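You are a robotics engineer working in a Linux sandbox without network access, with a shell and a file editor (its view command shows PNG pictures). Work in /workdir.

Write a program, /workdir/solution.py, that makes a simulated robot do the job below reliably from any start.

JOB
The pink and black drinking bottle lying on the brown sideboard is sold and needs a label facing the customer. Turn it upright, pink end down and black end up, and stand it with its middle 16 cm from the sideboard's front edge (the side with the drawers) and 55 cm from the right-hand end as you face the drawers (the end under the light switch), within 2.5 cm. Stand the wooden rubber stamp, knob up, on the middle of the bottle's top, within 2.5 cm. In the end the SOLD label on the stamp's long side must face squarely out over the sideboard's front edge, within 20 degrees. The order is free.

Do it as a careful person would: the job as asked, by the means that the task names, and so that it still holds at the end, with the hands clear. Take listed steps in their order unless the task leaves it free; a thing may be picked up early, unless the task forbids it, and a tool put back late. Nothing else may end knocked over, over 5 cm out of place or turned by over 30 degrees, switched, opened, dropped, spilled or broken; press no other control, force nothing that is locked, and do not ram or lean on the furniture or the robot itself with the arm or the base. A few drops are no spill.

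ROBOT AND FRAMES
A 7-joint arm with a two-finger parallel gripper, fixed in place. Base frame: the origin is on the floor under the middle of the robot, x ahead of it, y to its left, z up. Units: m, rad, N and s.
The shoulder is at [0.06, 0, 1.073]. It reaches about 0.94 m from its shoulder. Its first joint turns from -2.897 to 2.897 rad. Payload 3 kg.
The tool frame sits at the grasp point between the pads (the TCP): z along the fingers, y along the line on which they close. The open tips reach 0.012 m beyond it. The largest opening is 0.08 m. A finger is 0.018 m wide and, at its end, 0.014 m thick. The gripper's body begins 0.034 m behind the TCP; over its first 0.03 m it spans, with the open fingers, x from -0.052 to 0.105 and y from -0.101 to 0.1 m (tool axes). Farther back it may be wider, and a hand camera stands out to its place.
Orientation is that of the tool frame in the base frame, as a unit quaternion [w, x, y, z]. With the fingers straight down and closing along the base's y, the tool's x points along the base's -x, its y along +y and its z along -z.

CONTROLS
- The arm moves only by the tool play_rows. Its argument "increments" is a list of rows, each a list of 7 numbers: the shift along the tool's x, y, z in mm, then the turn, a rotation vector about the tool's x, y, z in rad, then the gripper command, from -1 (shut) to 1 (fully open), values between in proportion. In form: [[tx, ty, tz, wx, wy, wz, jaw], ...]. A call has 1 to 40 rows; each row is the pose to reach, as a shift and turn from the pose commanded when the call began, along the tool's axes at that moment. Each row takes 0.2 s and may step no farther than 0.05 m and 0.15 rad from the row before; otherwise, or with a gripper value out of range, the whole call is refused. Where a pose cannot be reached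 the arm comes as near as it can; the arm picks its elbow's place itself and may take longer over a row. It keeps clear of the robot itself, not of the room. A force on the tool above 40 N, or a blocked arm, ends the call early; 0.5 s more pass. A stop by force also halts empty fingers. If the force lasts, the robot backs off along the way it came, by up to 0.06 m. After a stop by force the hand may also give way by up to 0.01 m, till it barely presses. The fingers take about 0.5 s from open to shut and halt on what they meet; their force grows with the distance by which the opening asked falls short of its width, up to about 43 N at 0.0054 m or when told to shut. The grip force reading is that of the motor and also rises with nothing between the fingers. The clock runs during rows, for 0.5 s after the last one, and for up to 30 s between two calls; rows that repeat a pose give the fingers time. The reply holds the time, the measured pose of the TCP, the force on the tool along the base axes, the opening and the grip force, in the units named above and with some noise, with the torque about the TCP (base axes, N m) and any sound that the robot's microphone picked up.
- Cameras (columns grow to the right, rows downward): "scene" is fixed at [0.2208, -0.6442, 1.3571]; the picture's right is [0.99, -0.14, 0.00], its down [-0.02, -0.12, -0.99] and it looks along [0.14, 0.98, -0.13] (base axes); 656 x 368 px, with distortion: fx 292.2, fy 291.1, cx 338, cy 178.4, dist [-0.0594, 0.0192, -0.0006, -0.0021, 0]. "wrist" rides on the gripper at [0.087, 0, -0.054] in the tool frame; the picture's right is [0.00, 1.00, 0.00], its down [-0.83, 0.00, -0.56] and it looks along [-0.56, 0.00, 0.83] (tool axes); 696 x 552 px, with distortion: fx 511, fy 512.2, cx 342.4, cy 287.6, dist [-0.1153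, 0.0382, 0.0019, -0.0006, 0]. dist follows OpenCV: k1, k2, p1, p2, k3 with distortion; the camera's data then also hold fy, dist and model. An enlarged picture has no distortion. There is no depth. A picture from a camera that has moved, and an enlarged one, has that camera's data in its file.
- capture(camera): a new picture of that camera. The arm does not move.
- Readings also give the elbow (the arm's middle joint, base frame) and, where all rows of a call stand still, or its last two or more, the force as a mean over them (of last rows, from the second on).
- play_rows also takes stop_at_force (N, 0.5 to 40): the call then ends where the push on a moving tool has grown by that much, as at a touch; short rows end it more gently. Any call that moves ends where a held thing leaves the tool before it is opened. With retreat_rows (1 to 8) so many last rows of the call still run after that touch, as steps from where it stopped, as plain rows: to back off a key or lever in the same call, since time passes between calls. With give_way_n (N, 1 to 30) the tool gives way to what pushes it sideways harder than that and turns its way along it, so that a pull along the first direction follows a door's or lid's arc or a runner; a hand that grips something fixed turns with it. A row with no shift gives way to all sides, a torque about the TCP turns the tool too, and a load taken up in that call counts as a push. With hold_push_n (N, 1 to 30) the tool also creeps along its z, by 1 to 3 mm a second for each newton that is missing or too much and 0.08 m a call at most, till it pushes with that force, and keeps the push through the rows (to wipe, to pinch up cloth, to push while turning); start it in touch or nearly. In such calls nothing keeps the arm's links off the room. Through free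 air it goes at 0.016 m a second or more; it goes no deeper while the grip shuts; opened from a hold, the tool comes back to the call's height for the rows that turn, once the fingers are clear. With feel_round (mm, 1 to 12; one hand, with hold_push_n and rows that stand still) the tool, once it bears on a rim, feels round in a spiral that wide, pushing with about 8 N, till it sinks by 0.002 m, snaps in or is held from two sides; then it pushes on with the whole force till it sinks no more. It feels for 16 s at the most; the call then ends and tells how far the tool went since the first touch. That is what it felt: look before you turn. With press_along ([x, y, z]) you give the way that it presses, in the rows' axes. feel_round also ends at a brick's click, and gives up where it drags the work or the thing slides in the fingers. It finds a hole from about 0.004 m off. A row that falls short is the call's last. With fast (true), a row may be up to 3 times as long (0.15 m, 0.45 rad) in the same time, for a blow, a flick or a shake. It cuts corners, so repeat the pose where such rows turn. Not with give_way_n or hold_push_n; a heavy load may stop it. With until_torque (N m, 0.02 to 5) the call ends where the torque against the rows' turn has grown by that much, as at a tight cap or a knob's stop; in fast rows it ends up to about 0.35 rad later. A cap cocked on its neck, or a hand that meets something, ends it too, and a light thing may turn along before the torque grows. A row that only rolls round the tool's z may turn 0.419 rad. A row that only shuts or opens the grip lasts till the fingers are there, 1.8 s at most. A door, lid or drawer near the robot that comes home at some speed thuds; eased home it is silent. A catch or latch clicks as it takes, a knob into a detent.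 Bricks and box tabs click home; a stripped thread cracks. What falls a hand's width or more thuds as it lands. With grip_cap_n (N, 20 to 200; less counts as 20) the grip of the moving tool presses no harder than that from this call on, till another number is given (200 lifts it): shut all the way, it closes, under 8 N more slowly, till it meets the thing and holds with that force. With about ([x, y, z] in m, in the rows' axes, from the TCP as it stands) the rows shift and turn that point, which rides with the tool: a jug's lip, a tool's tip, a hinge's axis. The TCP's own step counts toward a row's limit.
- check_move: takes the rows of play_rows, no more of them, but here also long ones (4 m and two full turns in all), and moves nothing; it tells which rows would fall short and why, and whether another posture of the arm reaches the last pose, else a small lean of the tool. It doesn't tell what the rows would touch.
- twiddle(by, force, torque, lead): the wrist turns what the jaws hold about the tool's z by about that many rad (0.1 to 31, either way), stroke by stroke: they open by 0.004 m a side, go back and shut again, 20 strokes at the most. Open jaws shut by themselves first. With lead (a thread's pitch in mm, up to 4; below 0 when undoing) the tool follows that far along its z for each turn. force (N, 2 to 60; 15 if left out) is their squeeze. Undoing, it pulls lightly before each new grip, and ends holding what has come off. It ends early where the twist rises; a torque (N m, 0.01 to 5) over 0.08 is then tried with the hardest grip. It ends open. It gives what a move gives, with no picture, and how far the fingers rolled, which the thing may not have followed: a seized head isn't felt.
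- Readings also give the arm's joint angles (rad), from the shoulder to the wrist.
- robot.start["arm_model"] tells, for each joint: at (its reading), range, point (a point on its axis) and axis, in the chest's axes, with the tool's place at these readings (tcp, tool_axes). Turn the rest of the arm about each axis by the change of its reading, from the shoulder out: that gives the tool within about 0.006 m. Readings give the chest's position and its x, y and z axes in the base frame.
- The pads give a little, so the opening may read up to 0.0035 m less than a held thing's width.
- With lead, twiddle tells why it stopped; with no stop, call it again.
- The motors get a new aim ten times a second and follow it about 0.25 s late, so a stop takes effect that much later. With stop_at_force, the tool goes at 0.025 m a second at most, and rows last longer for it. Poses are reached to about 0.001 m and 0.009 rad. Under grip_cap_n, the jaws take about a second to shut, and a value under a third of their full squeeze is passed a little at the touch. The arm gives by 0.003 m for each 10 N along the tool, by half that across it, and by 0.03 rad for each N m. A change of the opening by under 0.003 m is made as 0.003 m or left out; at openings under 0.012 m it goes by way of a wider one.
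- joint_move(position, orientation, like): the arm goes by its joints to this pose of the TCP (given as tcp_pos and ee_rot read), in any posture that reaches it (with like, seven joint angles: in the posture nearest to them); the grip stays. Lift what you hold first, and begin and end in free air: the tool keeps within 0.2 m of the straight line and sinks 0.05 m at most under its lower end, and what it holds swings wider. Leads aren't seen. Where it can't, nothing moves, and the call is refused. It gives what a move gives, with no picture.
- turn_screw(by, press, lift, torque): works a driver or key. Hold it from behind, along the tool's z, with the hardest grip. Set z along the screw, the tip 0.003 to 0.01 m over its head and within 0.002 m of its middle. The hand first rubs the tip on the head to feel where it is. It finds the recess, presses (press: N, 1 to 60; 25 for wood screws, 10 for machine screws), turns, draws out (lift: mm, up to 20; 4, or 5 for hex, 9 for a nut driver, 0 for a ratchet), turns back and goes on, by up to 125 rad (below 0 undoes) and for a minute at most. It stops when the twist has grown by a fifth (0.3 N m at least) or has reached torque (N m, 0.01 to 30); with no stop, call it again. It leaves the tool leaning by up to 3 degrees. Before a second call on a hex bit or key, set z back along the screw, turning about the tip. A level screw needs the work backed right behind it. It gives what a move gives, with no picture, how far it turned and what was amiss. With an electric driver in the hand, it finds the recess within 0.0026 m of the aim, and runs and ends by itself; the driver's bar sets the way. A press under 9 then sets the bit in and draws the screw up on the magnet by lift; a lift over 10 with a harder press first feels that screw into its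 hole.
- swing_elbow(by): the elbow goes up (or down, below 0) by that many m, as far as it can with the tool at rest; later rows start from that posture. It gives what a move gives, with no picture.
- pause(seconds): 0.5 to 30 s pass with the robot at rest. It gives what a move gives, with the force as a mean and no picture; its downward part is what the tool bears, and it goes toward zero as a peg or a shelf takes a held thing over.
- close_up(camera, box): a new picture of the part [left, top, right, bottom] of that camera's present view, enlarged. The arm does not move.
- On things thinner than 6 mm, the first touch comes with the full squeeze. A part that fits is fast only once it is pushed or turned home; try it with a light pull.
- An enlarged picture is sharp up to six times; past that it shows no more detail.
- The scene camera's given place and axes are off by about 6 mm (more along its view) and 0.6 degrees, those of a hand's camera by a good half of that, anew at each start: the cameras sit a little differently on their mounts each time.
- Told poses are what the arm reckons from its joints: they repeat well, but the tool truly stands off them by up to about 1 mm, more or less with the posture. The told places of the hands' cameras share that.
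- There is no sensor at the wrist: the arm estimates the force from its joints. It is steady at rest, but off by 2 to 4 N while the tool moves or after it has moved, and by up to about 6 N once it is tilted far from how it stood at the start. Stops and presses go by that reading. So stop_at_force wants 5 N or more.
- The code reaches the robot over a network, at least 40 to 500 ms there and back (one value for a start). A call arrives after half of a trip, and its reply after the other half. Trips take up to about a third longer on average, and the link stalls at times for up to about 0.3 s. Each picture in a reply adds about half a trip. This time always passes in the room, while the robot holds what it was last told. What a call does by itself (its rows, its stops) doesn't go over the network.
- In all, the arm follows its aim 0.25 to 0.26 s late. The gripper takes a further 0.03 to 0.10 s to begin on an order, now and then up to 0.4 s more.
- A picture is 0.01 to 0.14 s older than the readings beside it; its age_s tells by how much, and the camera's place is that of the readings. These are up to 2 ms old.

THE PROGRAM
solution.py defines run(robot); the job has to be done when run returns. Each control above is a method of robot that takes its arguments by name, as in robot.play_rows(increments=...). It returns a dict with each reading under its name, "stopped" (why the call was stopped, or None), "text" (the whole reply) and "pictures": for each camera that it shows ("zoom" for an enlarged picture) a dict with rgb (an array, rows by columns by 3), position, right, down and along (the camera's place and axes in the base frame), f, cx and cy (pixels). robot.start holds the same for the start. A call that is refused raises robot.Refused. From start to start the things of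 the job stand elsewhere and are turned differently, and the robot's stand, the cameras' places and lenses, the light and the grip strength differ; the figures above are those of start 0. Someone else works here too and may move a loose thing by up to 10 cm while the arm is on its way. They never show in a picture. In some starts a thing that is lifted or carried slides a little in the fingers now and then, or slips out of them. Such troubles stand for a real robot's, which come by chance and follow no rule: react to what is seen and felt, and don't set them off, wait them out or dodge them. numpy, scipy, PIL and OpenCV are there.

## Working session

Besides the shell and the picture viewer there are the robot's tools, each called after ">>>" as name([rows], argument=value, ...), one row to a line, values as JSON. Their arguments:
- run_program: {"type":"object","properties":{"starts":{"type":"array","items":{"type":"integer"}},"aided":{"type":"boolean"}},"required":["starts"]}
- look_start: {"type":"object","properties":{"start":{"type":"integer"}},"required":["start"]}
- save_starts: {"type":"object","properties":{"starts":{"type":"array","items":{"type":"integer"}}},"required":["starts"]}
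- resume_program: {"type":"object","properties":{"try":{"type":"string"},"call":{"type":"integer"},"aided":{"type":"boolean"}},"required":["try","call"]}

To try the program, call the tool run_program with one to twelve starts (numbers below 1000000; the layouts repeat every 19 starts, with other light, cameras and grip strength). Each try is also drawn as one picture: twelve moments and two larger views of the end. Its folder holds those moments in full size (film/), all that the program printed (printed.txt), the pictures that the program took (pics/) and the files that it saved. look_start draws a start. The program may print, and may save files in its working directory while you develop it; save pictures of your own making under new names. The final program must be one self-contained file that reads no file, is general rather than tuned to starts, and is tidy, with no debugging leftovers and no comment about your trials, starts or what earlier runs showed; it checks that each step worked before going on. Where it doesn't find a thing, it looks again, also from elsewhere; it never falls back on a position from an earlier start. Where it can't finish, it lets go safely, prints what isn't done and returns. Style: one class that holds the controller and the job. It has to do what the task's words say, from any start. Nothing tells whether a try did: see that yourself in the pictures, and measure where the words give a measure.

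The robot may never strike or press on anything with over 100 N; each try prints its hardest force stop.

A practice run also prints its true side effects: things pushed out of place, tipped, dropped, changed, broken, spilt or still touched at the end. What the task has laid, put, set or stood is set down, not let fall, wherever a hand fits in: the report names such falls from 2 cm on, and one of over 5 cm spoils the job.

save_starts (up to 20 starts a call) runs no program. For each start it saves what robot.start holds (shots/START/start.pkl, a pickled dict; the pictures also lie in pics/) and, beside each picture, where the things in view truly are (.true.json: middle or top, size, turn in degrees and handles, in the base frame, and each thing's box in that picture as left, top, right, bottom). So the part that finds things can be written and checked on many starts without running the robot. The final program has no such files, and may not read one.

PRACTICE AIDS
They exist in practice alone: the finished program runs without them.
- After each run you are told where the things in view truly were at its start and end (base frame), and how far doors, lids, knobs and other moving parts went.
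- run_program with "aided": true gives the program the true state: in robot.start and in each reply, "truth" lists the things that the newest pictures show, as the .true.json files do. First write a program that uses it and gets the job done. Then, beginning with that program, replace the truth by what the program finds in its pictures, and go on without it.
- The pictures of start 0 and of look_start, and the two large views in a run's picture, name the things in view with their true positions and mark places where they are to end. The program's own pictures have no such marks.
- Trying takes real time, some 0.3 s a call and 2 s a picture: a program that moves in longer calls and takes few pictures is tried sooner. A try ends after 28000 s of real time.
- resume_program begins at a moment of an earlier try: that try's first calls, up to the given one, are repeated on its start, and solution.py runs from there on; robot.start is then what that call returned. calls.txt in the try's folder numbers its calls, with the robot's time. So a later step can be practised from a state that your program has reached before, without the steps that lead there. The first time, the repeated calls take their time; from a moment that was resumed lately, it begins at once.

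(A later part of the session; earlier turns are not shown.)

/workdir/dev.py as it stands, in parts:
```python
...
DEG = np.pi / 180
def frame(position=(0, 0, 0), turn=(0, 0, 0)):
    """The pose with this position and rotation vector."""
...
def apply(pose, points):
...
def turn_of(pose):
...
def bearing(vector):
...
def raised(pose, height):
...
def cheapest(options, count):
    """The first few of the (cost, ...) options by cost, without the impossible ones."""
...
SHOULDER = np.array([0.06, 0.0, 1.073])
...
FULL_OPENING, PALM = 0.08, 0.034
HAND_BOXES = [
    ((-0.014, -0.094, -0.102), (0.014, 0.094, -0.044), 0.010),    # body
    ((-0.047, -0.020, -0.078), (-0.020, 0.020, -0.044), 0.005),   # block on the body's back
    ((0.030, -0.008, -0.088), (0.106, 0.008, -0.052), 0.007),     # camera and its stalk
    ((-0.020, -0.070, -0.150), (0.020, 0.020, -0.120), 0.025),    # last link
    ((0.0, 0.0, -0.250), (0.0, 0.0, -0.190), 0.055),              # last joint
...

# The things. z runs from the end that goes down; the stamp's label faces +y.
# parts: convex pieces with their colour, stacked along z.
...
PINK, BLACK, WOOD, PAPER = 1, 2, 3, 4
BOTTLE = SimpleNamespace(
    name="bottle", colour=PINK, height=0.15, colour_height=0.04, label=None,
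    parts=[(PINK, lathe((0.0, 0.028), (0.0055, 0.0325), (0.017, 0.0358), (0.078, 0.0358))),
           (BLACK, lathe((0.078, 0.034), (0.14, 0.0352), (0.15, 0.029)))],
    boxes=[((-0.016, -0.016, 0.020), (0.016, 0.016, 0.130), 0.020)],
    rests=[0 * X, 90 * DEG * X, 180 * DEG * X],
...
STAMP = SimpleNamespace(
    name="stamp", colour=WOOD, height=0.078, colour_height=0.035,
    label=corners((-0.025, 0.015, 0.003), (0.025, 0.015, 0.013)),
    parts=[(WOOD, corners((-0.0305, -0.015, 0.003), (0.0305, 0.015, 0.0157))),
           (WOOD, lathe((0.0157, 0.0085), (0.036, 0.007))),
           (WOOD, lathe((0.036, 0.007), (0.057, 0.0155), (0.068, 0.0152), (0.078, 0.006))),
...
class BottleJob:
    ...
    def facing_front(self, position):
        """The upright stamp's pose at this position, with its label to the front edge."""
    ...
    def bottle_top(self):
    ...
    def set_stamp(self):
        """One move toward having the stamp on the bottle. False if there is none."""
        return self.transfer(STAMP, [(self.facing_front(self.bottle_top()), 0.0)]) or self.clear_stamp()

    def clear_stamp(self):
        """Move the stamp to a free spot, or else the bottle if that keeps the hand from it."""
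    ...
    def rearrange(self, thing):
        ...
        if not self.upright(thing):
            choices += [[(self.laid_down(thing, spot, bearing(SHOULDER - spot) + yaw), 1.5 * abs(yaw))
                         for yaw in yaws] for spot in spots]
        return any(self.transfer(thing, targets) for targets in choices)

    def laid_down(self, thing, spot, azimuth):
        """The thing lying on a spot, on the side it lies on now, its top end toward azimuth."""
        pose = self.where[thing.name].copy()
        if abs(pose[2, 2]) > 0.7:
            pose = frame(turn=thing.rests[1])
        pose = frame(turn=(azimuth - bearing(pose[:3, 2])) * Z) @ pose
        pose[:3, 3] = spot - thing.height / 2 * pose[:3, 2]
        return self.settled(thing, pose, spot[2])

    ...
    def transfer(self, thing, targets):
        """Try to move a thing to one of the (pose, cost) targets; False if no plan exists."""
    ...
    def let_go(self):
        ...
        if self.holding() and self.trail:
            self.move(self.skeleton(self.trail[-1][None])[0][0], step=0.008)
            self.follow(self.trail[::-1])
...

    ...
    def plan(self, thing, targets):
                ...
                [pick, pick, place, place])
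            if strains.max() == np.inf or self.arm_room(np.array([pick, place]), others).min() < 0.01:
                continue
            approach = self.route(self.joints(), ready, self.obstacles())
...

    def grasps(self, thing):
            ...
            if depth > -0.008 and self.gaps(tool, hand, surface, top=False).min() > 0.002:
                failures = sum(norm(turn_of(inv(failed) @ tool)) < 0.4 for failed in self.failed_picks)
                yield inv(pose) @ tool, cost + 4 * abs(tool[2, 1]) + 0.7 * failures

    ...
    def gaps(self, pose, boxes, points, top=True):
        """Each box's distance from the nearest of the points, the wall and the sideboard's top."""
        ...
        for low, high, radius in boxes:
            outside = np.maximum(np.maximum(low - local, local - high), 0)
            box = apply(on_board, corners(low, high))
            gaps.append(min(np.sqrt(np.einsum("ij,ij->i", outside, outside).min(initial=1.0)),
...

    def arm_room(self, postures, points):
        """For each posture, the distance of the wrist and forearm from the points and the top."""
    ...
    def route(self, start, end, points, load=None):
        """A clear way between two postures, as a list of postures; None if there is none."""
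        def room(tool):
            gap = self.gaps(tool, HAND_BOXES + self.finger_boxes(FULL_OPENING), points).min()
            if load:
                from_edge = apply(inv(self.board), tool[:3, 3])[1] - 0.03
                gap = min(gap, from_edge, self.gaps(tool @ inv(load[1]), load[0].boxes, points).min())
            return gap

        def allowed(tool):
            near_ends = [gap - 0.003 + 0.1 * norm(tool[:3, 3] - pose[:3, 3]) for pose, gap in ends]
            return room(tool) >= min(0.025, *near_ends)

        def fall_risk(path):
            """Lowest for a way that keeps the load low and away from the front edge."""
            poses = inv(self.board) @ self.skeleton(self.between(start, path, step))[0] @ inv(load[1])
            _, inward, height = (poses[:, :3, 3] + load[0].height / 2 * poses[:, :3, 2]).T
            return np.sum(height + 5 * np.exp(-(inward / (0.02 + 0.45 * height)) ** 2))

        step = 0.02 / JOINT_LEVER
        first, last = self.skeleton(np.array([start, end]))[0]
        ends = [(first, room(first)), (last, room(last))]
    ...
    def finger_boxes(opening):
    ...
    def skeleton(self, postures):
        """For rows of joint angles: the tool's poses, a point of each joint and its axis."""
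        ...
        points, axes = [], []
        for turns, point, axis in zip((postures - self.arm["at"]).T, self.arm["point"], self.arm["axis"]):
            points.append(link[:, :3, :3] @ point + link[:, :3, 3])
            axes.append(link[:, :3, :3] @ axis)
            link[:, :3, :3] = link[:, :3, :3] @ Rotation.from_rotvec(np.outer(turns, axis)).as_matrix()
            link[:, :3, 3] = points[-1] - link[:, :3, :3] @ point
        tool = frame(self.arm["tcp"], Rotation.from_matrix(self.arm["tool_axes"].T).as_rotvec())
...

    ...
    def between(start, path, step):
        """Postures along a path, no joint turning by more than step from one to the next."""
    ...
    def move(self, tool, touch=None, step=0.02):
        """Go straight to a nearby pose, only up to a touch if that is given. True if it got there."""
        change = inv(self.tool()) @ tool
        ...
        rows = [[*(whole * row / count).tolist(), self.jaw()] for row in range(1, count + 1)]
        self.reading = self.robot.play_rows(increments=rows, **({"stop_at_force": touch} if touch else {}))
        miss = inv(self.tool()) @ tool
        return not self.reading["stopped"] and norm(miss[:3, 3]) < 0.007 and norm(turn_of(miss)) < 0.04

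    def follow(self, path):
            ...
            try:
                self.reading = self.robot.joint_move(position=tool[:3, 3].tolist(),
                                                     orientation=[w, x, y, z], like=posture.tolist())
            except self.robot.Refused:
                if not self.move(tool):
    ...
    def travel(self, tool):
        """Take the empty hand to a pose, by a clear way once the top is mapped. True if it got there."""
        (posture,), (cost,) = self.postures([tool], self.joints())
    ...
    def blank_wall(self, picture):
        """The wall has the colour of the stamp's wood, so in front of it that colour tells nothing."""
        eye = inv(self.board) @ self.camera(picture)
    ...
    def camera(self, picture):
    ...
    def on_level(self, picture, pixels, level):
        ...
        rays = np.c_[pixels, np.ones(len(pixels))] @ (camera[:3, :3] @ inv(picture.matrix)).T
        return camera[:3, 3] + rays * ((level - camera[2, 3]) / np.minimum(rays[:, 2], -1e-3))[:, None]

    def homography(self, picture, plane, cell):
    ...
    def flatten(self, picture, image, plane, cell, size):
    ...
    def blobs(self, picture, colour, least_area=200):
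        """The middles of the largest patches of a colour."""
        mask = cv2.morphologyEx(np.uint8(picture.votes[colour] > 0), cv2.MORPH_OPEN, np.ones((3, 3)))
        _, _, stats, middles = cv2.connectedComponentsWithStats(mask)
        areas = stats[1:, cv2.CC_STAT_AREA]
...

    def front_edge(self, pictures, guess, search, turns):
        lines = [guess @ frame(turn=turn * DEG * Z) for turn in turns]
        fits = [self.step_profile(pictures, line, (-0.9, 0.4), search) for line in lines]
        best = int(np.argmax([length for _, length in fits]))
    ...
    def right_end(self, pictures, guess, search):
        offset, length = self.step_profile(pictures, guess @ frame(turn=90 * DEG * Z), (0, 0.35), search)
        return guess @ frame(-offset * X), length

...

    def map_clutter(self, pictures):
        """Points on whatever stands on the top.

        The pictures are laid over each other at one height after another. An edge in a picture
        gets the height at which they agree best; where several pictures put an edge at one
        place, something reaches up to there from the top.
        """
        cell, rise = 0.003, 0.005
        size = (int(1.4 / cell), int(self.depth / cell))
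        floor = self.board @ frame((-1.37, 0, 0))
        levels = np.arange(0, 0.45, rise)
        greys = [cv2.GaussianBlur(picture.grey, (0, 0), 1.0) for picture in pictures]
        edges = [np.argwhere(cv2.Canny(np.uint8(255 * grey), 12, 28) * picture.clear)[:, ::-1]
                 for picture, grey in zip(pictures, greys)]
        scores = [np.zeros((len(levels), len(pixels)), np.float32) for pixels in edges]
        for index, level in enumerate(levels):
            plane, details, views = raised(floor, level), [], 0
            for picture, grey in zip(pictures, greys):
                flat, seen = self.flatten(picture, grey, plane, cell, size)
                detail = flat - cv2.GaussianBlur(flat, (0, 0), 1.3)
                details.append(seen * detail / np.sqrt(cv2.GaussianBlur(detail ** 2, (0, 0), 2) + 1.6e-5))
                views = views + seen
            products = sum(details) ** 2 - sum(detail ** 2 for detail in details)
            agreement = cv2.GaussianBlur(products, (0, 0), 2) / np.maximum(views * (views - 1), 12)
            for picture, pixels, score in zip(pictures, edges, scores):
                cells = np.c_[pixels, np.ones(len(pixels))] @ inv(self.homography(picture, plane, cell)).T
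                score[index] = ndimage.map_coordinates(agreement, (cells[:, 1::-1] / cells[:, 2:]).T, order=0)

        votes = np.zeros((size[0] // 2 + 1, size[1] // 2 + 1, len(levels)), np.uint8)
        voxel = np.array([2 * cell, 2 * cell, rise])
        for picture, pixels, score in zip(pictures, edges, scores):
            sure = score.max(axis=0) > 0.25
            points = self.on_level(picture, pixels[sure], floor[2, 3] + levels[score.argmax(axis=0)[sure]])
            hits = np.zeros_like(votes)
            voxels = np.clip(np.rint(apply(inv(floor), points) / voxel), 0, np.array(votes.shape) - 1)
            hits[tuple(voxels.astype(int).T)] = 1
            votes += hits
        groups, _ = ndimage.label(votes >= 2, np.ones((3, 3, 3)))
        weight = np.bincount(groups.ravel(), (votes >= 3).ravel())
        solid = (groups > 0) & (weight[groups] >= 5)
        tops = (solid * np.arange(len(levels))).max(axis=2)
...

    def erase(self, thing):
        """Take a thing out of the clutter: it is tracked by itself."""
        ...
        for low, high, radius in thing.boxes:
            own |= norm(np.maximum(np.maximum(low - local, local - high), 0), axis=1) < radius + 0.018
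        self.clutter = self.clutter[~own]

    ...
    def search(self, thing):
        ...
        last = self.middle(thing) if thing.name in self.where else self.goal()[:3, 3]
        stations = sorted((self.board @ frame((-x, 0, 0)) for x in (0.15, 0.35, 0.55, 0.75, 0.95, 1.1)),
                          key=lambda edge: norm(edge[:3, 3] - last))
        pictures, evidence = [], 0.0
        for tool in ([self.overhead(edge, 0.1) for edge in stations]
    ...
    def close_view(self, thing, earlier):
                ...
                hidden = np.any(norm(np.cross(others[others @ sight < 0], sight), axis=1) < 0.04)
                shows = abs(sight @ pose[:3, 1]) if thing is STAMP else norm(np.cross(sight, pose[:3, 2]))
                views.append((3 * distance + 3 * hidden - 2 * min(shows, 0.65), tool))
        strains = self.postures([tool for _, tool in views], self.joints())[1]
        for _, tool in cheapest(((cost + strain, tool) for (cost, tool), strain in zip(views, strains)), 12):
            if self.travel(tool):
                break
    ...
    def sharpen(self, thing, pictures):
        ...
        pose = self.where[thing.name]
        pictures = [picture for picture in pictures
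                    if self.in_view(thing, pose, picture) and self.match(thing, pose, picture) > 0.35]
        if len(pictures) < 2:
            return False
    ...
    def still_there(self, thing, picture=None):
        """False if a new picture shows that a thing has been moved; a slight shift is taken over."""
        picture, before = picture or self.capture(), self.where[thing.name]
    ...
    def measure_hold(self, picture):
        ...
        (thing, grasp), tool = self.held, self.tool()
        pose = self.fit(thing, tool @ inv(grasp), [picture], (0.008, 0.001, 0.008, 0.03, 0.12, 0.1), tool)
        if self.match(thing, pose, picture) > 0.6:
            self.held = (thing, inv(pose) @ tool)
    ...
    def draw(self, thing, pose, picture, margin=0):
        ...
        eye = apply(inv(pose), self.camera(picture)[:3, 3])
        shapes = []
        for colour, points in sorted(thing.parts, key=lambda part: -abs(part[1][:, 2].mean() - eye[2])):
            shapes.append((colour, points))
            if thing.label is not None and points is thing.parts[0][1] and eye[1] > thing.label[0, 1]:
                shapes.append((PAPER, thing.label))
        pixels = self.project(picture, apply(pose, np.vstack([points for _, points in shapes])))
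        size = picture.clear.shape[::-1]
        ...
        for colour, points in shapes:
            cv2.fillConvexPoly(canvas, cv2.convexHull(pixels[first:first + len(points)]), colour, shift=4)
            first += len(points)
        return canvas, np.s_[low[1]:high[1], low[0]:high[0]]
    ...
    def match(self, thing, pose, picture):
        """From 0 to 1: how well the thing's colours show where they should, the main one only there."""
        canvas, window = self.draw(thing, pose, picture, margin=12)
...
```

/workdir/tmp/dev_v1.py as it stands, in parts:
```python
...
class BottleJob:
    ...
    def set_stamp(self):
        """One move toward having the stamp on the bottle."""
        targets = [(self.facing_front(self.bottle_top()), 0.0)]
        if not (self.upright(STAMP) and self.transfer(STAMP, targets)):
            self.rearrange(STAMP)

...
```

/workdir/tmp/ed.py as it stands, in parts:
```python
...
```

```bash
cd /workdir/tmp && cat > e11.py <<'E'
from ed import *
sub('''        return self.transfer(STAMP, [(self.facing_front(self.bottle_top()), 0.0)]) or self.clear_stamp()
''','''        targets = [(self.facing_front(self.bottle_top()), 0.0)]
        return self.transfer(STAMP, targets) or self.clear_stamp()
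''')
sub('''            choices += [[(self.laid_down(thing, spot, bearing(SHOULDER - spot) + yaw), 1.5 * abs(yaw))
                         for yaw in yaws] for spot in spots]
''','''            choices += [[(self.laid_down(thing, spot, yaw), 1.5 * abs(yaw)) for yaw in yaws]
                        for spot in spots]
''')
sub('''    def laid_down(self, thing, spot, azimuth):
        """The thing lying on a spot, on the side it lies on now, its top end toward azimuth."""
''','''    def laid_down(self, thing, spot, yaw):
        """The thing lying on a spot, on the same side as now; at no yaw, top end to the robot."""
''')
sub("        pose = frame(turn=(azimuth - bearing(pose[:3, 2])) * Z) @ pose\n","        pose = frame(turn=(bearing(SHOULDER - spot) + yaw - bearing(pose[:3, 2])) * Z) @ pose\n")
sub('''            if strains.max() == np.inf or self.arm_room(np.array([pick, place]), others).min() < 0.01:
''','''            if strains.max() == np.inf or self.arm_room([pick, place], others).min() < 0.01:
''')
sub('''                failures = sum(norm(turn_of(inv(failed) @ tool)) < 0.4 for failed in self.failed_picks)
''','''                failures = sum(norm(turn_of(inv(pick) @ tool)) < 0.4 for pick in self.failed_picks)
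''')
sub('''        """A clear way between two postures, as a list of postures; None if there is none."""
        def room(tool):
            gap = self.gaps(tool, HAND_BOXES + self.finger_boxes(FULL_OPENING), points).min()
            if load:
                from_edge = apply(inv(self.board), tool[:3, 3])[1] - 0.03
                gap = min(gap, from_edge, self.gaps(tool @ inv(load[1]), load[0].boxes, points).min())
            return gap
''','''        """A clear way between two postures, as a list of postures; None if there is none."""
        thing, grasp = load or (None, None)

        def room(tool):
            gap = self.gaps(tool, HAND_BOXES + self.finger_boxes(FULL_OPENING), points).min()
            if load:
                from_edge = apply(inv(self.board), tool[:3, 3])[1] - 0.03
                gap = min(gap, from_edge, self.gaps(tool @ inv(grasp), thing.boxes, points).min())
            return gap
''')
sub('''            poses = inv(self.board) @ self.skeleton(self.between(start, path, step))[0] @ inv(load[1])
            _, inward, height = (poses[:, :3, 3] + load[0].height / 2 * poses[:, :3, 2]).T
''','''            poses = inv(self.board) @ self.skeleton(self.between(start, path, step))[0] @ inv(grasp)
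            _, inward, height = (poses[:, :3, 3] + thing.height / 2 * poses[:, :3, 2]).T
''')
sub("self.skeleton(np.array([start, end]))[0]","self.skeleton([start, end])[0]")
sub("self.skeleton(self.trail[-1][None])[0][0]","self.skeleton(self.trail)[0][-1]")
sub('''        for turns, point, axis in zip((postures - self.arm["at"]).T, self.arm["point"], self.arm["axis"]):
''','''        changes = np.subtract(postures, self.arm["at"]).T
        for turns, point, axis in zip(changes, self.arm["point"], self.arm["axis"]):
''')
sub('''            link[:, :3, :3] = link[:, :3, :3] @ Rotation.from_rotvec(np.outer(turns, axis)).as_matrix()
''','''            rotations = Rotation.from_rotvec(np.outer(turns, axis)).as_matrix()
            link[:, :3, :3] = link[:, :3, :3] @ rotations
''')
sub('''"""Go straight to a nearby pose, only up to a touch if that is given. True if it got there."""''','''"""Go straight to a nearby pose, or up to a touch of a given force. True if it got there."""''')
sub('''        self.reading = self.robot.play_rows(increments=rows, **({"stop_at_force": touch} if touch else {}))
        miss = inv(self.tool()) @ tool
        return not self.reading["stopped"] and norm(miss[:3, 3]) < 0.007 and norm(turn_of(miss)) < 0.04
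''','''        stop = {"stop_at_force": touch} if touch else {}
        self.reading = self.robot.play_rows(increments=rows, **stop)
        miss = inv(self.tool()) @ tool
        return (not self.reading["stopped"]
                and norm(miss[:3, 3]) < 0.007 and norm(turn_of(miss)) < 0.04)
''')
sub('''                self.reading = self.robot.joint_move(position=tool[:3, 3].tolist(),
                                                     orientation=[w, x, y, z], like=posture.tolist())
''','''                self.reading = self.robot.joint_move(
                    position=tool[:3, 3].tolist(), orientation=[w, x, y, z], like=posture.tolist())
''')
sub('''"""Take the empty hand to a pose, by a clear way once the top is mapped. True if it got there."""''','''"""Take the empty hand to a pose, past whatever is mapped. True if it got there."""''')
sub('''"""The wall has the colour of the stamp's wood, so in front of it that colour tells nothing."""''','''"""The wall has the colour of the stamp's wood: in front of it, that tells nothing."""''')
sub('''        return camera[:3, 3] + rays * ((level - camera[2, 3]) / np.minimum(rays[:, 2], -1e-3))[:, None]
''','''        distances = (level - camera[2, 3]) / np.minimum(rays[:, 2], -1e-3)
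        return camera[:3, 3] + rays * distances[:, None]
''')
sub('''        mask = cv2.morphologyEx(np.uint8(picture.votes[colour] > 0), cv2.MORPH_OPEN, np.ones((3, 3)))
''','''        mask = np.uint8(picture.votes[colour] > 0)
        mask = cv2.morphologyEx(mask, cv2.MORPH_OPEN, np.ones((3, 3)))
''')
sub('''        offset, length = self.step_profile(pictures, guess @ frame(turn=90 * DEG * Z), (0, 0.35), search)
''','''        """The corner that shows best near a guess of it, and over what length the end shows."""
        line = guess @ frame(turn=90 * DEG * Z)
        offset, length = self.step_profile(pictures, line, (0, 0.35), search)
''')
sub('''    def front_edge(self, pictures, guess, search, turns):
''','''    def front_edge(self, pictures, guess, search, turns):
        """The front edge that shows best near a guess of it, and over what length it shows."""
''')
section('    def map_clutter(self','    def erase(','''    def map_clutter(self, pictures):
        """Points on whatever stands on the top.

        Where several pictures put an edge at one place, something reaches up to there.
        """
        floor = self.board @ frame((-1.37, 0, 0))
        extent, voxel = np.array([1.4, self.depth, 0.45]), np.array([0.006, 0.006, 0.005])
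        votes = np.zeros((extent / voxel).astype(int) + 1, np.uint8)
        for points in self.edge_points(pictures, floor, extent):
            hits = np.zeros_like(votes)
            voxels = np.rint(apply(inv(floor), points) / voxel).astype(int)
            hits[tuple(np.clip(voxels, 0, np.array(votes.shape) - 1).T)] = 1
            votes += hits
        groups, _ = ndimage.label(votes >= 2, np.ones((3, 3, 3)))
        weight = np.bincount(groups.ravel(), (votes >= 3).ravel())
        solid = (groups > 0) & (weight[groups] >= 5)
        tops = (solid * np.arange(votes.shape[2])).max(axis=2)
        points = [(i, j, k) for i, j in np.argwhere(tops >= 2) for k in range(tops[i, j], 0, -2)]
        return apply(floor, np.reshape(points, (-1, 3)) * voxel)

    def edge_points(self, pictures, floor, extent):
        """For each picture, where in a box over the top the edges that it shows lie.

        The pictures are laid over each other at one height after another, and an edge gets the
        height at which they agree best.
        """
        def blur(image, radius):
            return cv2.GaussianBlur(image, (0, 0), radius)

        cell, levels = 0.003, np.arange(0, extent[2], 0.005)
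        size = (int(extent[0] / cell), int(extent[1] / cell))
        greys = [blur(picture.grey, 1.0) for picture in pictures]
        edges = [np.argwhere(cv2.Canny(np.uint8(255 * grey), 12, 28) * picture.clear)[:, ::-1]
                 for picture, grey in zip(pictures, greys)]
        scores = [np.zeros((len(levels), len(pixels)), np.float32) for pixels in edges]
        for index, level in enumerate(levels):
            plane, details, views = raised(floor, level), [], 0
            for picture, grey in zip(pictures, greys):
                flat, seen = self.flatten(picture, grey, plane, cell, size)
                detail = flat - blur(flat, 1.3)
                details.append(seen * detail / np.sqrt(blur(detail ** 2, 2) + 1.6e-5))
                views = views + seen
            products = sum(details) ** 2 - sum(detail ** 2 for detail in details)
            agreement = blur(products, 2) / np.maximum(views * (views - 1), 12)
            for picture, pixels, score in zip(pictures, edges, scores):
                to_cells = inv(self.homography(picture, plane, cell))
                x, y, w = to_cells @ np.c_[pixels, np.ones(len(pixels))].T
                score[index] = ndimage.map_coordinates(agreement, (y / w, x / w), order=0)
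        for picture, pixels, score in zip(pictures, edges, scores):
            sure = score.max(axis=0) > 0.25
            heights = floor[2, 3] + levels[score.argmax(axis=0)]
            yield self.on_level(picture, pixels[sure], heights[sure])

''')
sub('''            own |= norm(np.maximum(np.maximum(low - local, local - high), 0), axis=1) < radius + 0.018
''','''            own |= norm(local - np.clip(local, low, high), axis=1) < radius + 0.018
''')
sub('''        stations = sorted((self.board @ frame((-x, 0, 0)) for x in (0.15, 0.35, 0.55, 0.75, 0.95, 1.1)),
                          key=lambda edge: norm(edge[:3, 3] - last))
''','''        stations = [self.board @ frame(-x * X) for x in (0.15, 0.35, 0.55, 0.75, 0.95, 1.1)]
        stations.sort(key=lambda edge: norm(edge[:3, 3] - last))
''')
sub('''                shows = abs(sight @ pose[:3, 1]) if thing is STAMP else norm(np.cross(sight, pose[:3, 2]))
''','''                local = sight @ pose[:3, :3]
                shows = abs(local[1]) if thing is STAMP else norm(local[:2])
''')
sub('''        for _, tool in cheapest(((cost + strain, tool) for (cost, tool), strain in zip(views, strains)), 12):
''','''        views = [(cost + strain, tool) for (cost, tool), strain in zip(views, strains)]
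        for _, tool in cheapest(views, 12):
''')
sub('''        pictures = [picture for picture in pictures
                    if self.in_view(thing, pose, picture) and self.match(thing, pose, picture) > 0.35]
''','''        pictures = [picture for picture in pictures if self.in_view(thing, pose, picture)
                    and self.match(thing, pose, picture) > 0.35]
''')
sub('''"""False if a new picture shows that a thing has been moved; a slight shift is taken over."""''','''"""False if a new picture shows a thing to be gone; a slight shift is taken over."""''')
sub('''        pose = self.fit(thing, tool @ inv(grasp), [picture], (0.008, 0.001, 0.008, 0.03, 0.12, 0.1), tool)
''','''        play = (0.008, 0.001, 0.008, 0.03, 0.12, 0.1)
        pose = self.fit(thing, tool @ inv(grasp), [picture], play, tool)
''')
sub('''        shapes = []
        for colour, points in sorted(thing.parts, key=lambda part: -abs(part[1][:, 2].mean() - eye[2])):
            shapes.append((colour, points))
            if thing.label is not None and points is thing.parts[0][1] and eye[1] > thing.label[0, 1]:
                shapes.append((PAPER, thing.label))
''','''        far_to_near = sorted(thing.parts, key=lambda part: -abs(part[1][:, 2].mean() - eye[2]))
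        label_shows = thing.label is not None and eye[1] > thing.label[0, 1]
        shapes = []
        for part in far_to_near:
            shapes.append(part)
            if label_shows and part is thing.parts[0]:
                shapes.append((PAPER, thing.label))
''')
sub('''            cv2.fillConvexPoly(canvas, cv2.convexHull(pixels[first:first + len(points)]), colour, shift=4)
''','''            hull = cv2.convexHull(pixels[first:first + len(points)])
            cv2.fillConvexPoly(canvas, hull, colour, shift=4)
''')
sub('''"""From 0 to 1: how well the thing's colours show where they should, the main one only there."""''','''"""From 0 to 1: how well the colours show where they should, the main one only there."""''')
sub('''            outside = np.maximum(np.maximum(low - local, local - high), 0)
''','''            outside = local - np.clip(local, low, high)
''')
sub("# The things. z runs from the end that goes down; the stamp's label faces +y.","# The things. z runs from the end that goes down; the label, on the first part, faces +y.")
save()
E
python3 e11.py; cd ..; awk 'length>100{print FILENAME": "FNR": "length": "$0}' dev.py; cd tmp; cat > v.py <<'E'
from rp import *
j,P=replay('018_start31',upto=11); w=dict(j.where); old=j.clutter
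j.clutter=j.map_clutter(P[1:]); j.erase(BOTTLE); j.erase(STAMP); print(len(old),len(j.clutter),np.percentile(cKDTree(old).query(j.clutter)[0],[50,99,100]))
print(j.recognise(STAMP,P[6:]),j.recognise(BOTTLE,P[6:]))
E
timeout 200 python3 v.py; timeout 100 python3 t3.py s 104 2 | cut -c1-200; sed -n 1,345p ../dev.py
```

```text
14672 14673 [0.         0.         0.00848528]
1.877786099367979 0.8712392330719292
104 rest 2 at -0.41 0.12 yaw -108 x x x s[10>10 LIE(-0.36,0.15) z0.05 q5 -0.0/0.1] x s[20>70 up(-0.37,0.11) z0.15 q5 0.1/1.3] s[0>0 up(-0.55,0.16) z0.23 q5 0.0/-0.0] ok 17s
105 rest 1 at -0.49 0.23 yaw -151 x x x x x b[0>0 up(-0.77,0.11) z0.15 q5 0.0/-0.1] s[20>70 up(-0.39,0.11) z0.15 q5 -0.2/1.5] b[0>0 up(-0.55,0.16) z0.15 q5 0.0/0.0] s[0>0 up(-0.55,0.16) z0.23 q5 0.0/0
"""Stand the pink and black bottle on the sideboard and set the SOLD stamp on top of it.

The hand camera measures the sideboard, maps what stands on it and fits shape models to the
bottle and the stamp. One pick-and-place routine moves either of them, and both are looked at
again after every move. Poses are 4 x 4 matrices in the base frame; units are m, rad and N.
"""
from itertools import combinations, product
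from types import SimpleNamespace

import cv2
import numpy as np
from numpy.linalg import inv, norm
from scipy import ndimage
from scipy.optimize import least_squares, minimize
from scipy.spatial import cKDTree
from scipy.spatial.transform import Rotation

X, Y, Z = np.eye(3)
DEG = np.pi / 180


def frame(position=(0, 0, 0), turn=(0, 0, 0)):
    """The pose with this position and rotation vector."""
    pose = np.eye(4)
    pose[:3, :3] = cv2.Rodrigues(np.array(turn, float))[0]
    pose[:3, 3] = position
    return pose


def apply(pose, points):
    return np.asarray(points) @ pose[:3, :3].T + pose[:3, 3]


def turn_of(pose):
    return Rotation.from_matrix(pose[:3, :3]).as_rotvec()


def angle(a, b):
    return np.arctan2(norm(np.cross(a, b)), np.dot(a, b))


def bearing(vector):
    return np.arctan2(vector[1], vector[0])


def heading(azimuth):
    return np.array([np.cos(azimuth), np.sin(azimuth), 0.0])


def raised(pose, height):
    return frame(height * Z) @ pose


def backed(tool, distance):
    return tool @ frame(-distance * Z)


def lathe(*profile):
    """Rings of points round the z axis, from (height, radius) pairs."""
    return np.array([height * Z + radius * heading(azimuth)
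                     for height, radius in profile for azimuth in np.arange(0, 360, 15) * DEG])


def corners(low, high):
    return np.array(list(product(*zip(low, high))), float)


def holds(point, costs, roll=0):
    """Ways to grip a point, from {degrees between the fingers and the thing's axis: cost}.

    Unrolled, the fingers close across that axis; the hand may be either way round.
    """
    return [(np.array(point), slant * DEG, (roll + turn) * DEG, cost)
            for slant, cost in costs.items() for turn in ((0, 180) if slant else (0,))]


def cheapest(options, count):
    """The first few of the (cost, ...) options by cost, without the impossible ones."""
    return sorted((o for o in options if o[0] < np.inf), key=lambda o: o[0])[:count]


# The job.
FROM_FRONT, FROM_RIGHT = 0.16, 0.55
PLACE_TOLERANCE, FACING_TOLERANCE, TILT_TOLERANCE = 0.016, 12 * DEG, 12 * DEG
MOST_MOVES, MOST_LOOKS = 24, 10

# The robot. A box is (low corner, high corner, radius by which it is rounded outward).
SHOULDER = np.array([0.06, 0.0, 1.073])
ARM_RADIUS, LEAST_ELBOW_BEND, JOINT_MARGIN = 0.075, 0.45, 0.12
JOINT_STIFFNESS = np.array([0, 0, 0.25, 0, 0.05, 0, 0.02])
JOINT_LEVER = np.array([0.7, 0.7, 0.5, 0.55, 0.25, 0.25, 0.13])
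FINGERS_DOWN = np.diag([-1.0, 1.0, -1.0, 1.0])
LENS, LENS_PITCH = np.array([0.087, 0.0, -0.054]), 34 * DEG
FULL_OPENING, PALM = 0.08, 0.034
HAND_BOXES = [
    ((-0.014, -0.094, -0.102), (0.014, 0.094, -0.044), 0.010),    # body
    ((-0.047, -0.020, -0.078), (-0.020, 0.020, -0.044), 0.005),   # block on the body's back
    ((0.030, -0.008, -0.088), (0.106, 0.008, -0.052), 0.007),     # camera and its stalk
    ((-0.020, -0.070, -0.150), (0.020, 0.020, -0.120), 0.025),    # last link
    ((0.0, 0.0, -0.250), (0.0, 0.0, -0.190), 0.055),              # last joint
]
APPROACH, HOVER = 0.07, 0.03
TOUCH_FORCE = 7.0

# The things. z runs from the end that goes down; the label, on the first part, faces +y.
# parts: convex pieces with their colour, stacked along z.
# rests: turns from upright to each way of lying.
PINK, BLACK, WOOD, PAPER = 1, 2, 3, 4
BOTTLE = SimpleNamespace(
    name="bottle", colour=PINK, height=0.15, colour_height=0.04, label=None,
    parts=[(PINK, lathe((0.0, 0.028), (0.0055, 0.0325), (0.017, 0.0358), (0.078, 0.0358))),
           (BLACK, lathe((0.078, 0.034), (0.14, 0.0352), (0.15, 0.029)))],
    boxes=[((-0.016, -0.016, 0.020), (0.016, 0.016, 0.130), 0.020)],
    rests=[0 * X, 90 * DEG * X, 180 * DEG * X],
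    holds=(holds(0.124 * Z, {0: 0.0, 35: 0.3, 45: 0.0, 55: 0.3})
           + holds(0.075 * Z, {90: 0.5}) + holds(0.026 * Z, {125: 1.0, 135: 1.0, 180: 1.0})),
    opening=0.08, held_width=(0.060, 0.076))
STAMP = SimpleNamespace(
    name="stamp", colour=WOOD, height=0.078, colour_height=0.035,
    label=corners((-0.025, 0.015, 0.003), (0.025, 0.015, 0.013)),
    parts=[(WOOD, corners((-0.0305, -0.015, 0.003), (0.0305, 0.015, 0.0157))),
           (WOOD, lathe((0.0157, 0.0085), (0.036, 0.007))),
           (WOOD, lathe((0.036, 0.007), (0.057, 0.0155), (0.068, 0.0152), (0.078, 0.006))),
           (PINK, corners((-0.028, -0.013, 0.0), (0.028, 0.013, 0.003)))],
    boxes=[((-0.031, -0.016, 0.0), (0.031, 0.016, 0.017), 0.0),
           ((0.0, 0.0, 0.020), (0.0, 0.0, 0.063), 0.0155)],
    rests=[0 * X, 90 * DEG * X, -90 * DEG * X, 106 * DEG * Y, -106 * DEG * Y],
    holds=(holds(0.052 * Z, {0: 0.0, 10: 0.15, 20: 0.4, 30: 0.8})
           + holds(0.057 * Z, {45: 1.2, 58: 1.2, 70: 1.2, 80: 1.4})
           + holds(0.054 * Z, {90: 1.6, 105: 1.8, 120: 1.8, 130: 2.0}) + holds(0.034 * Z, {90: 2.0})
           + holds((0.024, 0, 0.008), {90: 2.5}, 90) + holds((-0.024, 0, 0.008), {90: 2.5}, 90)),
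    opening=0.05, held_width=(0.010, 0.036))


class BottleJob:
    """Drives the arm, finds the things and does the job."""

    def __init__(self, robot):
        self.robot = robot
        self.reading = robot.start
        self.arm = {key: np.array(value) for key, value in robot.start["arm_model"].items()}
        self.arm["range"][3, 0] = LEAST_ELBOW_BEND
        self.opening = FULL_OPENING
        self.mount = np.eye(4)            # the hand camera's true pose in its told one
        self.browns = [(0.27, -0.02, 4.1)]   # the top's redness, yellowness and lightness
        self.board = None                 # front right corner of the top; x right, y to the back
        self.depth = None                 # of the top, from its front edge to the wall
        self.clutter = np.zeros((0, 3))   # points on whatever else stands on the top
        self.where = {}                   # each thing's pose, by name
        self.held = None                  # (thing, the tool's pose in its frame)
        self.trail = []                   # the postures passed since it was lifted
        self.failed_picks = []            # tool poses from which a move has gone wrong
        self.stamp_hemmed_in = False      # the stamp is to be moved before the bottle comes back

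    # ------------------------------------------------------------------ the job

    def run(self):
        try:
            self.survey()
            self.work()
        except Exception as trouble:
            self.let_go()
            print(f"Not done: {'; '.join(self.faults()) or 'the last check'} ({trouble}).")
        self.withdraw()

    def work(self):
        for _ in range(MOST_MOVES):
            if not self.faults():
                return
            if not (self.set_stamp() if self.bottle_stands() else self.stand_bottle()):
                raise RuntimeError("there is no safe way to take hold of them")
            self.inspect(BOTTLE)
            self.inspect(STAMP)
        if self.faults():
            raise RuntimeError("too many attempts")

    def goal(self):
        return self.board @ frame((-FROM_RIGHT, FROM_FRONT, 0))

    def facing_front(self, position):
        """The upright stamp's pose at this position, with its label to the front edge."""
        return frame(position, (bearing(self.board[:3, 0]) + np.pi) * Z)

    def upright(self, thing):
        return angle(self.where[thing.name][:3, 2], Z) < TILT_TOLERANCE

    def bottle_top(self):
        return self.middle(BOTTLE) + BOTTLE.height / 2 * Z

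    def stamp_on_bottle(self):
        return self.middle(STAMP)[2] > self.board[2, 3] + BOTTLE.height

    def crowded(self):
        """Whether the two things are too close together for the hand to pass between them."""
        return norm((self.middle(STAMP) - self.middle(BOTTLE))[:2]) < 0.17

    def bottle_stands(self):
        return (self.upright(BOTTLE)
                and norm((self.middle(BOTTLE) - self.goal()[:3, 3])[:2]) < PLACE_TOLERANCE)

    def stamp_stands(self):
        pose = self.where[STAMP.name]
        return (self.upright(BOTTLE) and self.upright(STAMP)
                and norm(pose[:3, 3] - self.bottle_top()) < PLACE_TOLERANCE
                and angle(pose[:3, 1], -self.board[:3, 1]) < FACING_TOLERANCE)

    def faults(self):
        faults = []
        if BOTTLE.name not in self.where or not self.bottle_stands():
            faults.append("the bottle does not stand at its place")
        if len(self.where) < 2 or not self.stamp_stands():
            faults.append("the stamp does not stand on the bottle with its label to the front")
        return faults

    def stand_bottle(self):
        """One move toward having the bottle upright at its place. False if there is none."""
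        in_the_way = norm((self.outline(STAMP) - self.goal()[:3, 3])[:, :2], axis=1).min() < 0.05
        if in_the_way or self.stamp_hemmed_in or self.stamp_on_bottle() or not self.upright(STAMP):
            return self.clear_stamp()
        targets = [(self.goal() @ frame(turn=yaw * DEG * Z), 0.0) for yaw in range(0, 360, 15)]
        return (self.transfer(BOTTLE, targets) or self.rearrange(BOTTLE)
                or (self.crowded() and self.rearrange(STAMP)))

    def set_stamp(self):
        """One move toward having the stamp on the bottle. False if there is none."""
        targets = [(self.facing_front(self.bottle_top()), 0.0)]
        return self.transfer(STAMP, targets) or self.clear_stamp()

    def clear_stamp(self):
        """Move the stamp to a free spot, or else the bottle if that keeps the hand from it."""
        self.stamp_hemmed_in = not self.rearrange(STAMP)
        if not self.stamp_hemmed_in:
            return True
        return ((self.crowded() or self.bottle_stands()) and not self.stamp_on_bottle()
                and self.rearrange(BOTTLE))

    def rearrange(self, thing):
        """Put a thing on a free spot, turned so that it is easier to take. False if it can't be."""
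        spots, yaws = self.free_spots(thing), np.arange(-180, 180, 20) * DEG
        choices = [[(self.facing_front(spot) @ frame(turn=yaw * Z), 0.3 * abs(yaw)) for yaw in yaws]
                   for spot in spots]
        if not self.upright(thing):
            choices += [[(self.laid_down(thing, spot, yaw), 1.5 * abs(yaw)) for yaw in yaws]
                        for spot in spots]
        return any(self.transfer(thing, targets) for targets in choices)

    def laid_down(self, thing, spot, yaw):
        """The thing lying on a spot, on the same side as now; at no yaw, top end to the robot."""
        pose = self.where[thing.name].copy()
        if abs(pose[2, 2]) > 0.7:
            pose = frame(turn=thing.rests[1])
        pose = frame(turn=(bearing(SHOULDER - spot) + yaw - bearing(pose[:3, 2])) * Z) @ pose
        pose[:3, 3] = spot - thing.height / 2 * pose[:3, 2]
        return self.settled(thing, pose, spot[2])

    def free_spots(self, thing):
        """A place with room around it on either side of the bottle's place, the nearer first."""
        to_be_taken = [self.goal()[:3, 3], self.middle(STAMP if thing is BOTTLE else BOTTLE)]
        others = np.vstack([self.obstacles(thing), to_be_taken + Z])
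        needed = thing.height / 2 + 0.03 + np.minimum(others[:, 2] - self.board[2, 3], 0.1)

        def cost(spot):
            lacking = np.max(needed - norm((others - spot)[:, :2], axis=1))
            return norm(spot - self.middle(thing)) + 10 * max(0.0, lacking)

        grid = np.array(list(product(np.arange(0.12, 0.35, 0.02), (-0.05, -0.02, 0.01), [0])))
        sides = [apply(self.goal(), grid * (side, 1, 1)) for side in (-1, 1)]
        return sorted((min(spots, key=cost) for spots in sides), key=cost)

    # ------------------------------------------------------------------ picking and placing

    def transfer(self, thing, targets):
        """Try to move a thing to one of the (pose, cost) targets; False if no plan exists."""
        plan = self.plan(thing, targets)
        if plan is None:
            return False
        pick = self.where[thing.name] @ plan.grasp
        if not (self.pick(thing, plan) and self.carry(thing, plan)):
            self.failed_picks.append(pick)
            self.let_go()
        return True

    def pick(self, thing, plan):
        self.set_opening(thing.opening)
        if not (self.follow(plan.approach) and self.still_there(thing)):
            return False
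        tool = self.where[thing.name] @ plan.grasp
        self.move(backed(tool, APPROACH))
        self.move(tool, touch=TOUCH_FORCE + 1)
        if norm(self.tool()[:3, 3] - tool[:3, 3]) < 0.005 and self.still_there(thing):
            self.set_opening(0.0)
            self.held, self.trail = (thing, plan.grasp), []
            if thing.held_width[0] < self.reading["grip_width"] < thing.held_width[1]:
                return True
        self.release(thing)
        return False

    def carry(self, thing, plan):
        self.move(raised(self.tool(), HOVER), step=0.01)
        self.trail.append(self.joints())
        path = self.route(self.joints(), plan.carry[-1], self.obstacles(thing), self.held)
        return self.follow(path or plan.carry) and self.set_down(plan.target)

    def set_down(self, target):
        """Square the held thing up over its target, lower it till it touches and release it."""
        thing = self.held[0]
        picture = self.capture()
        self.measure_hold(picture)
        if target[2, 3] > self.board[2, 3] + BOTTLE.height / 2:
            if not self.still_there(BOTTLE, picture):
                return False
        tool = target @ self.held[1]
        if self.crowding(tool, thing) == np.inf or not self.move(raised(tool, HOVER), step=0.008):
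            return False
        for force in (TOUCH_FORCE, TOUCH_FORCE + 3):
            free = self.move(raised(tool, -0.03), touch=force, step=0.003)
            too_high = self.tool()[2, 3] - tool[2, 3]
            if free or not self.holding() or too_high < 0.008:
                break
        if free or not self.holding() or too_high > 0.022:
            return False
        self.where[thing.name] = target
        self.release(thing)
        return True

    def holding(self):
        return self.held is not None and self.reading["grip_width"] > 0.006

    def release(self, thing):
        self.held = None
        self.set_opening(thing.opening)
        self.move(backed(self.tool(), 0.04), touch=TOUCH_FORCE + 3)
        self.move(backed(self.tool(), APPROACH - 0.04))

    def let_go(self):
        """Set whatever is still held down where it was taken from, and open the hand."""
        if self.held is None:
            return
        thing, grasp = self.held
        if self.holding() and self.trail:
            self.move(self.skeleton(self.trail)[0][-1], step=0.008)
            self.follow(self.trail[::-1])
        if self.holding():
            self.move(raised(self.tool(), self.board[2, 3] - self.tool()[2, 3]), touch=TOUCH_FORCE)
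        self.where[thing.name] = self.settled(thing, self.tool() @ inv(grasp), self.board[2, 3])
```

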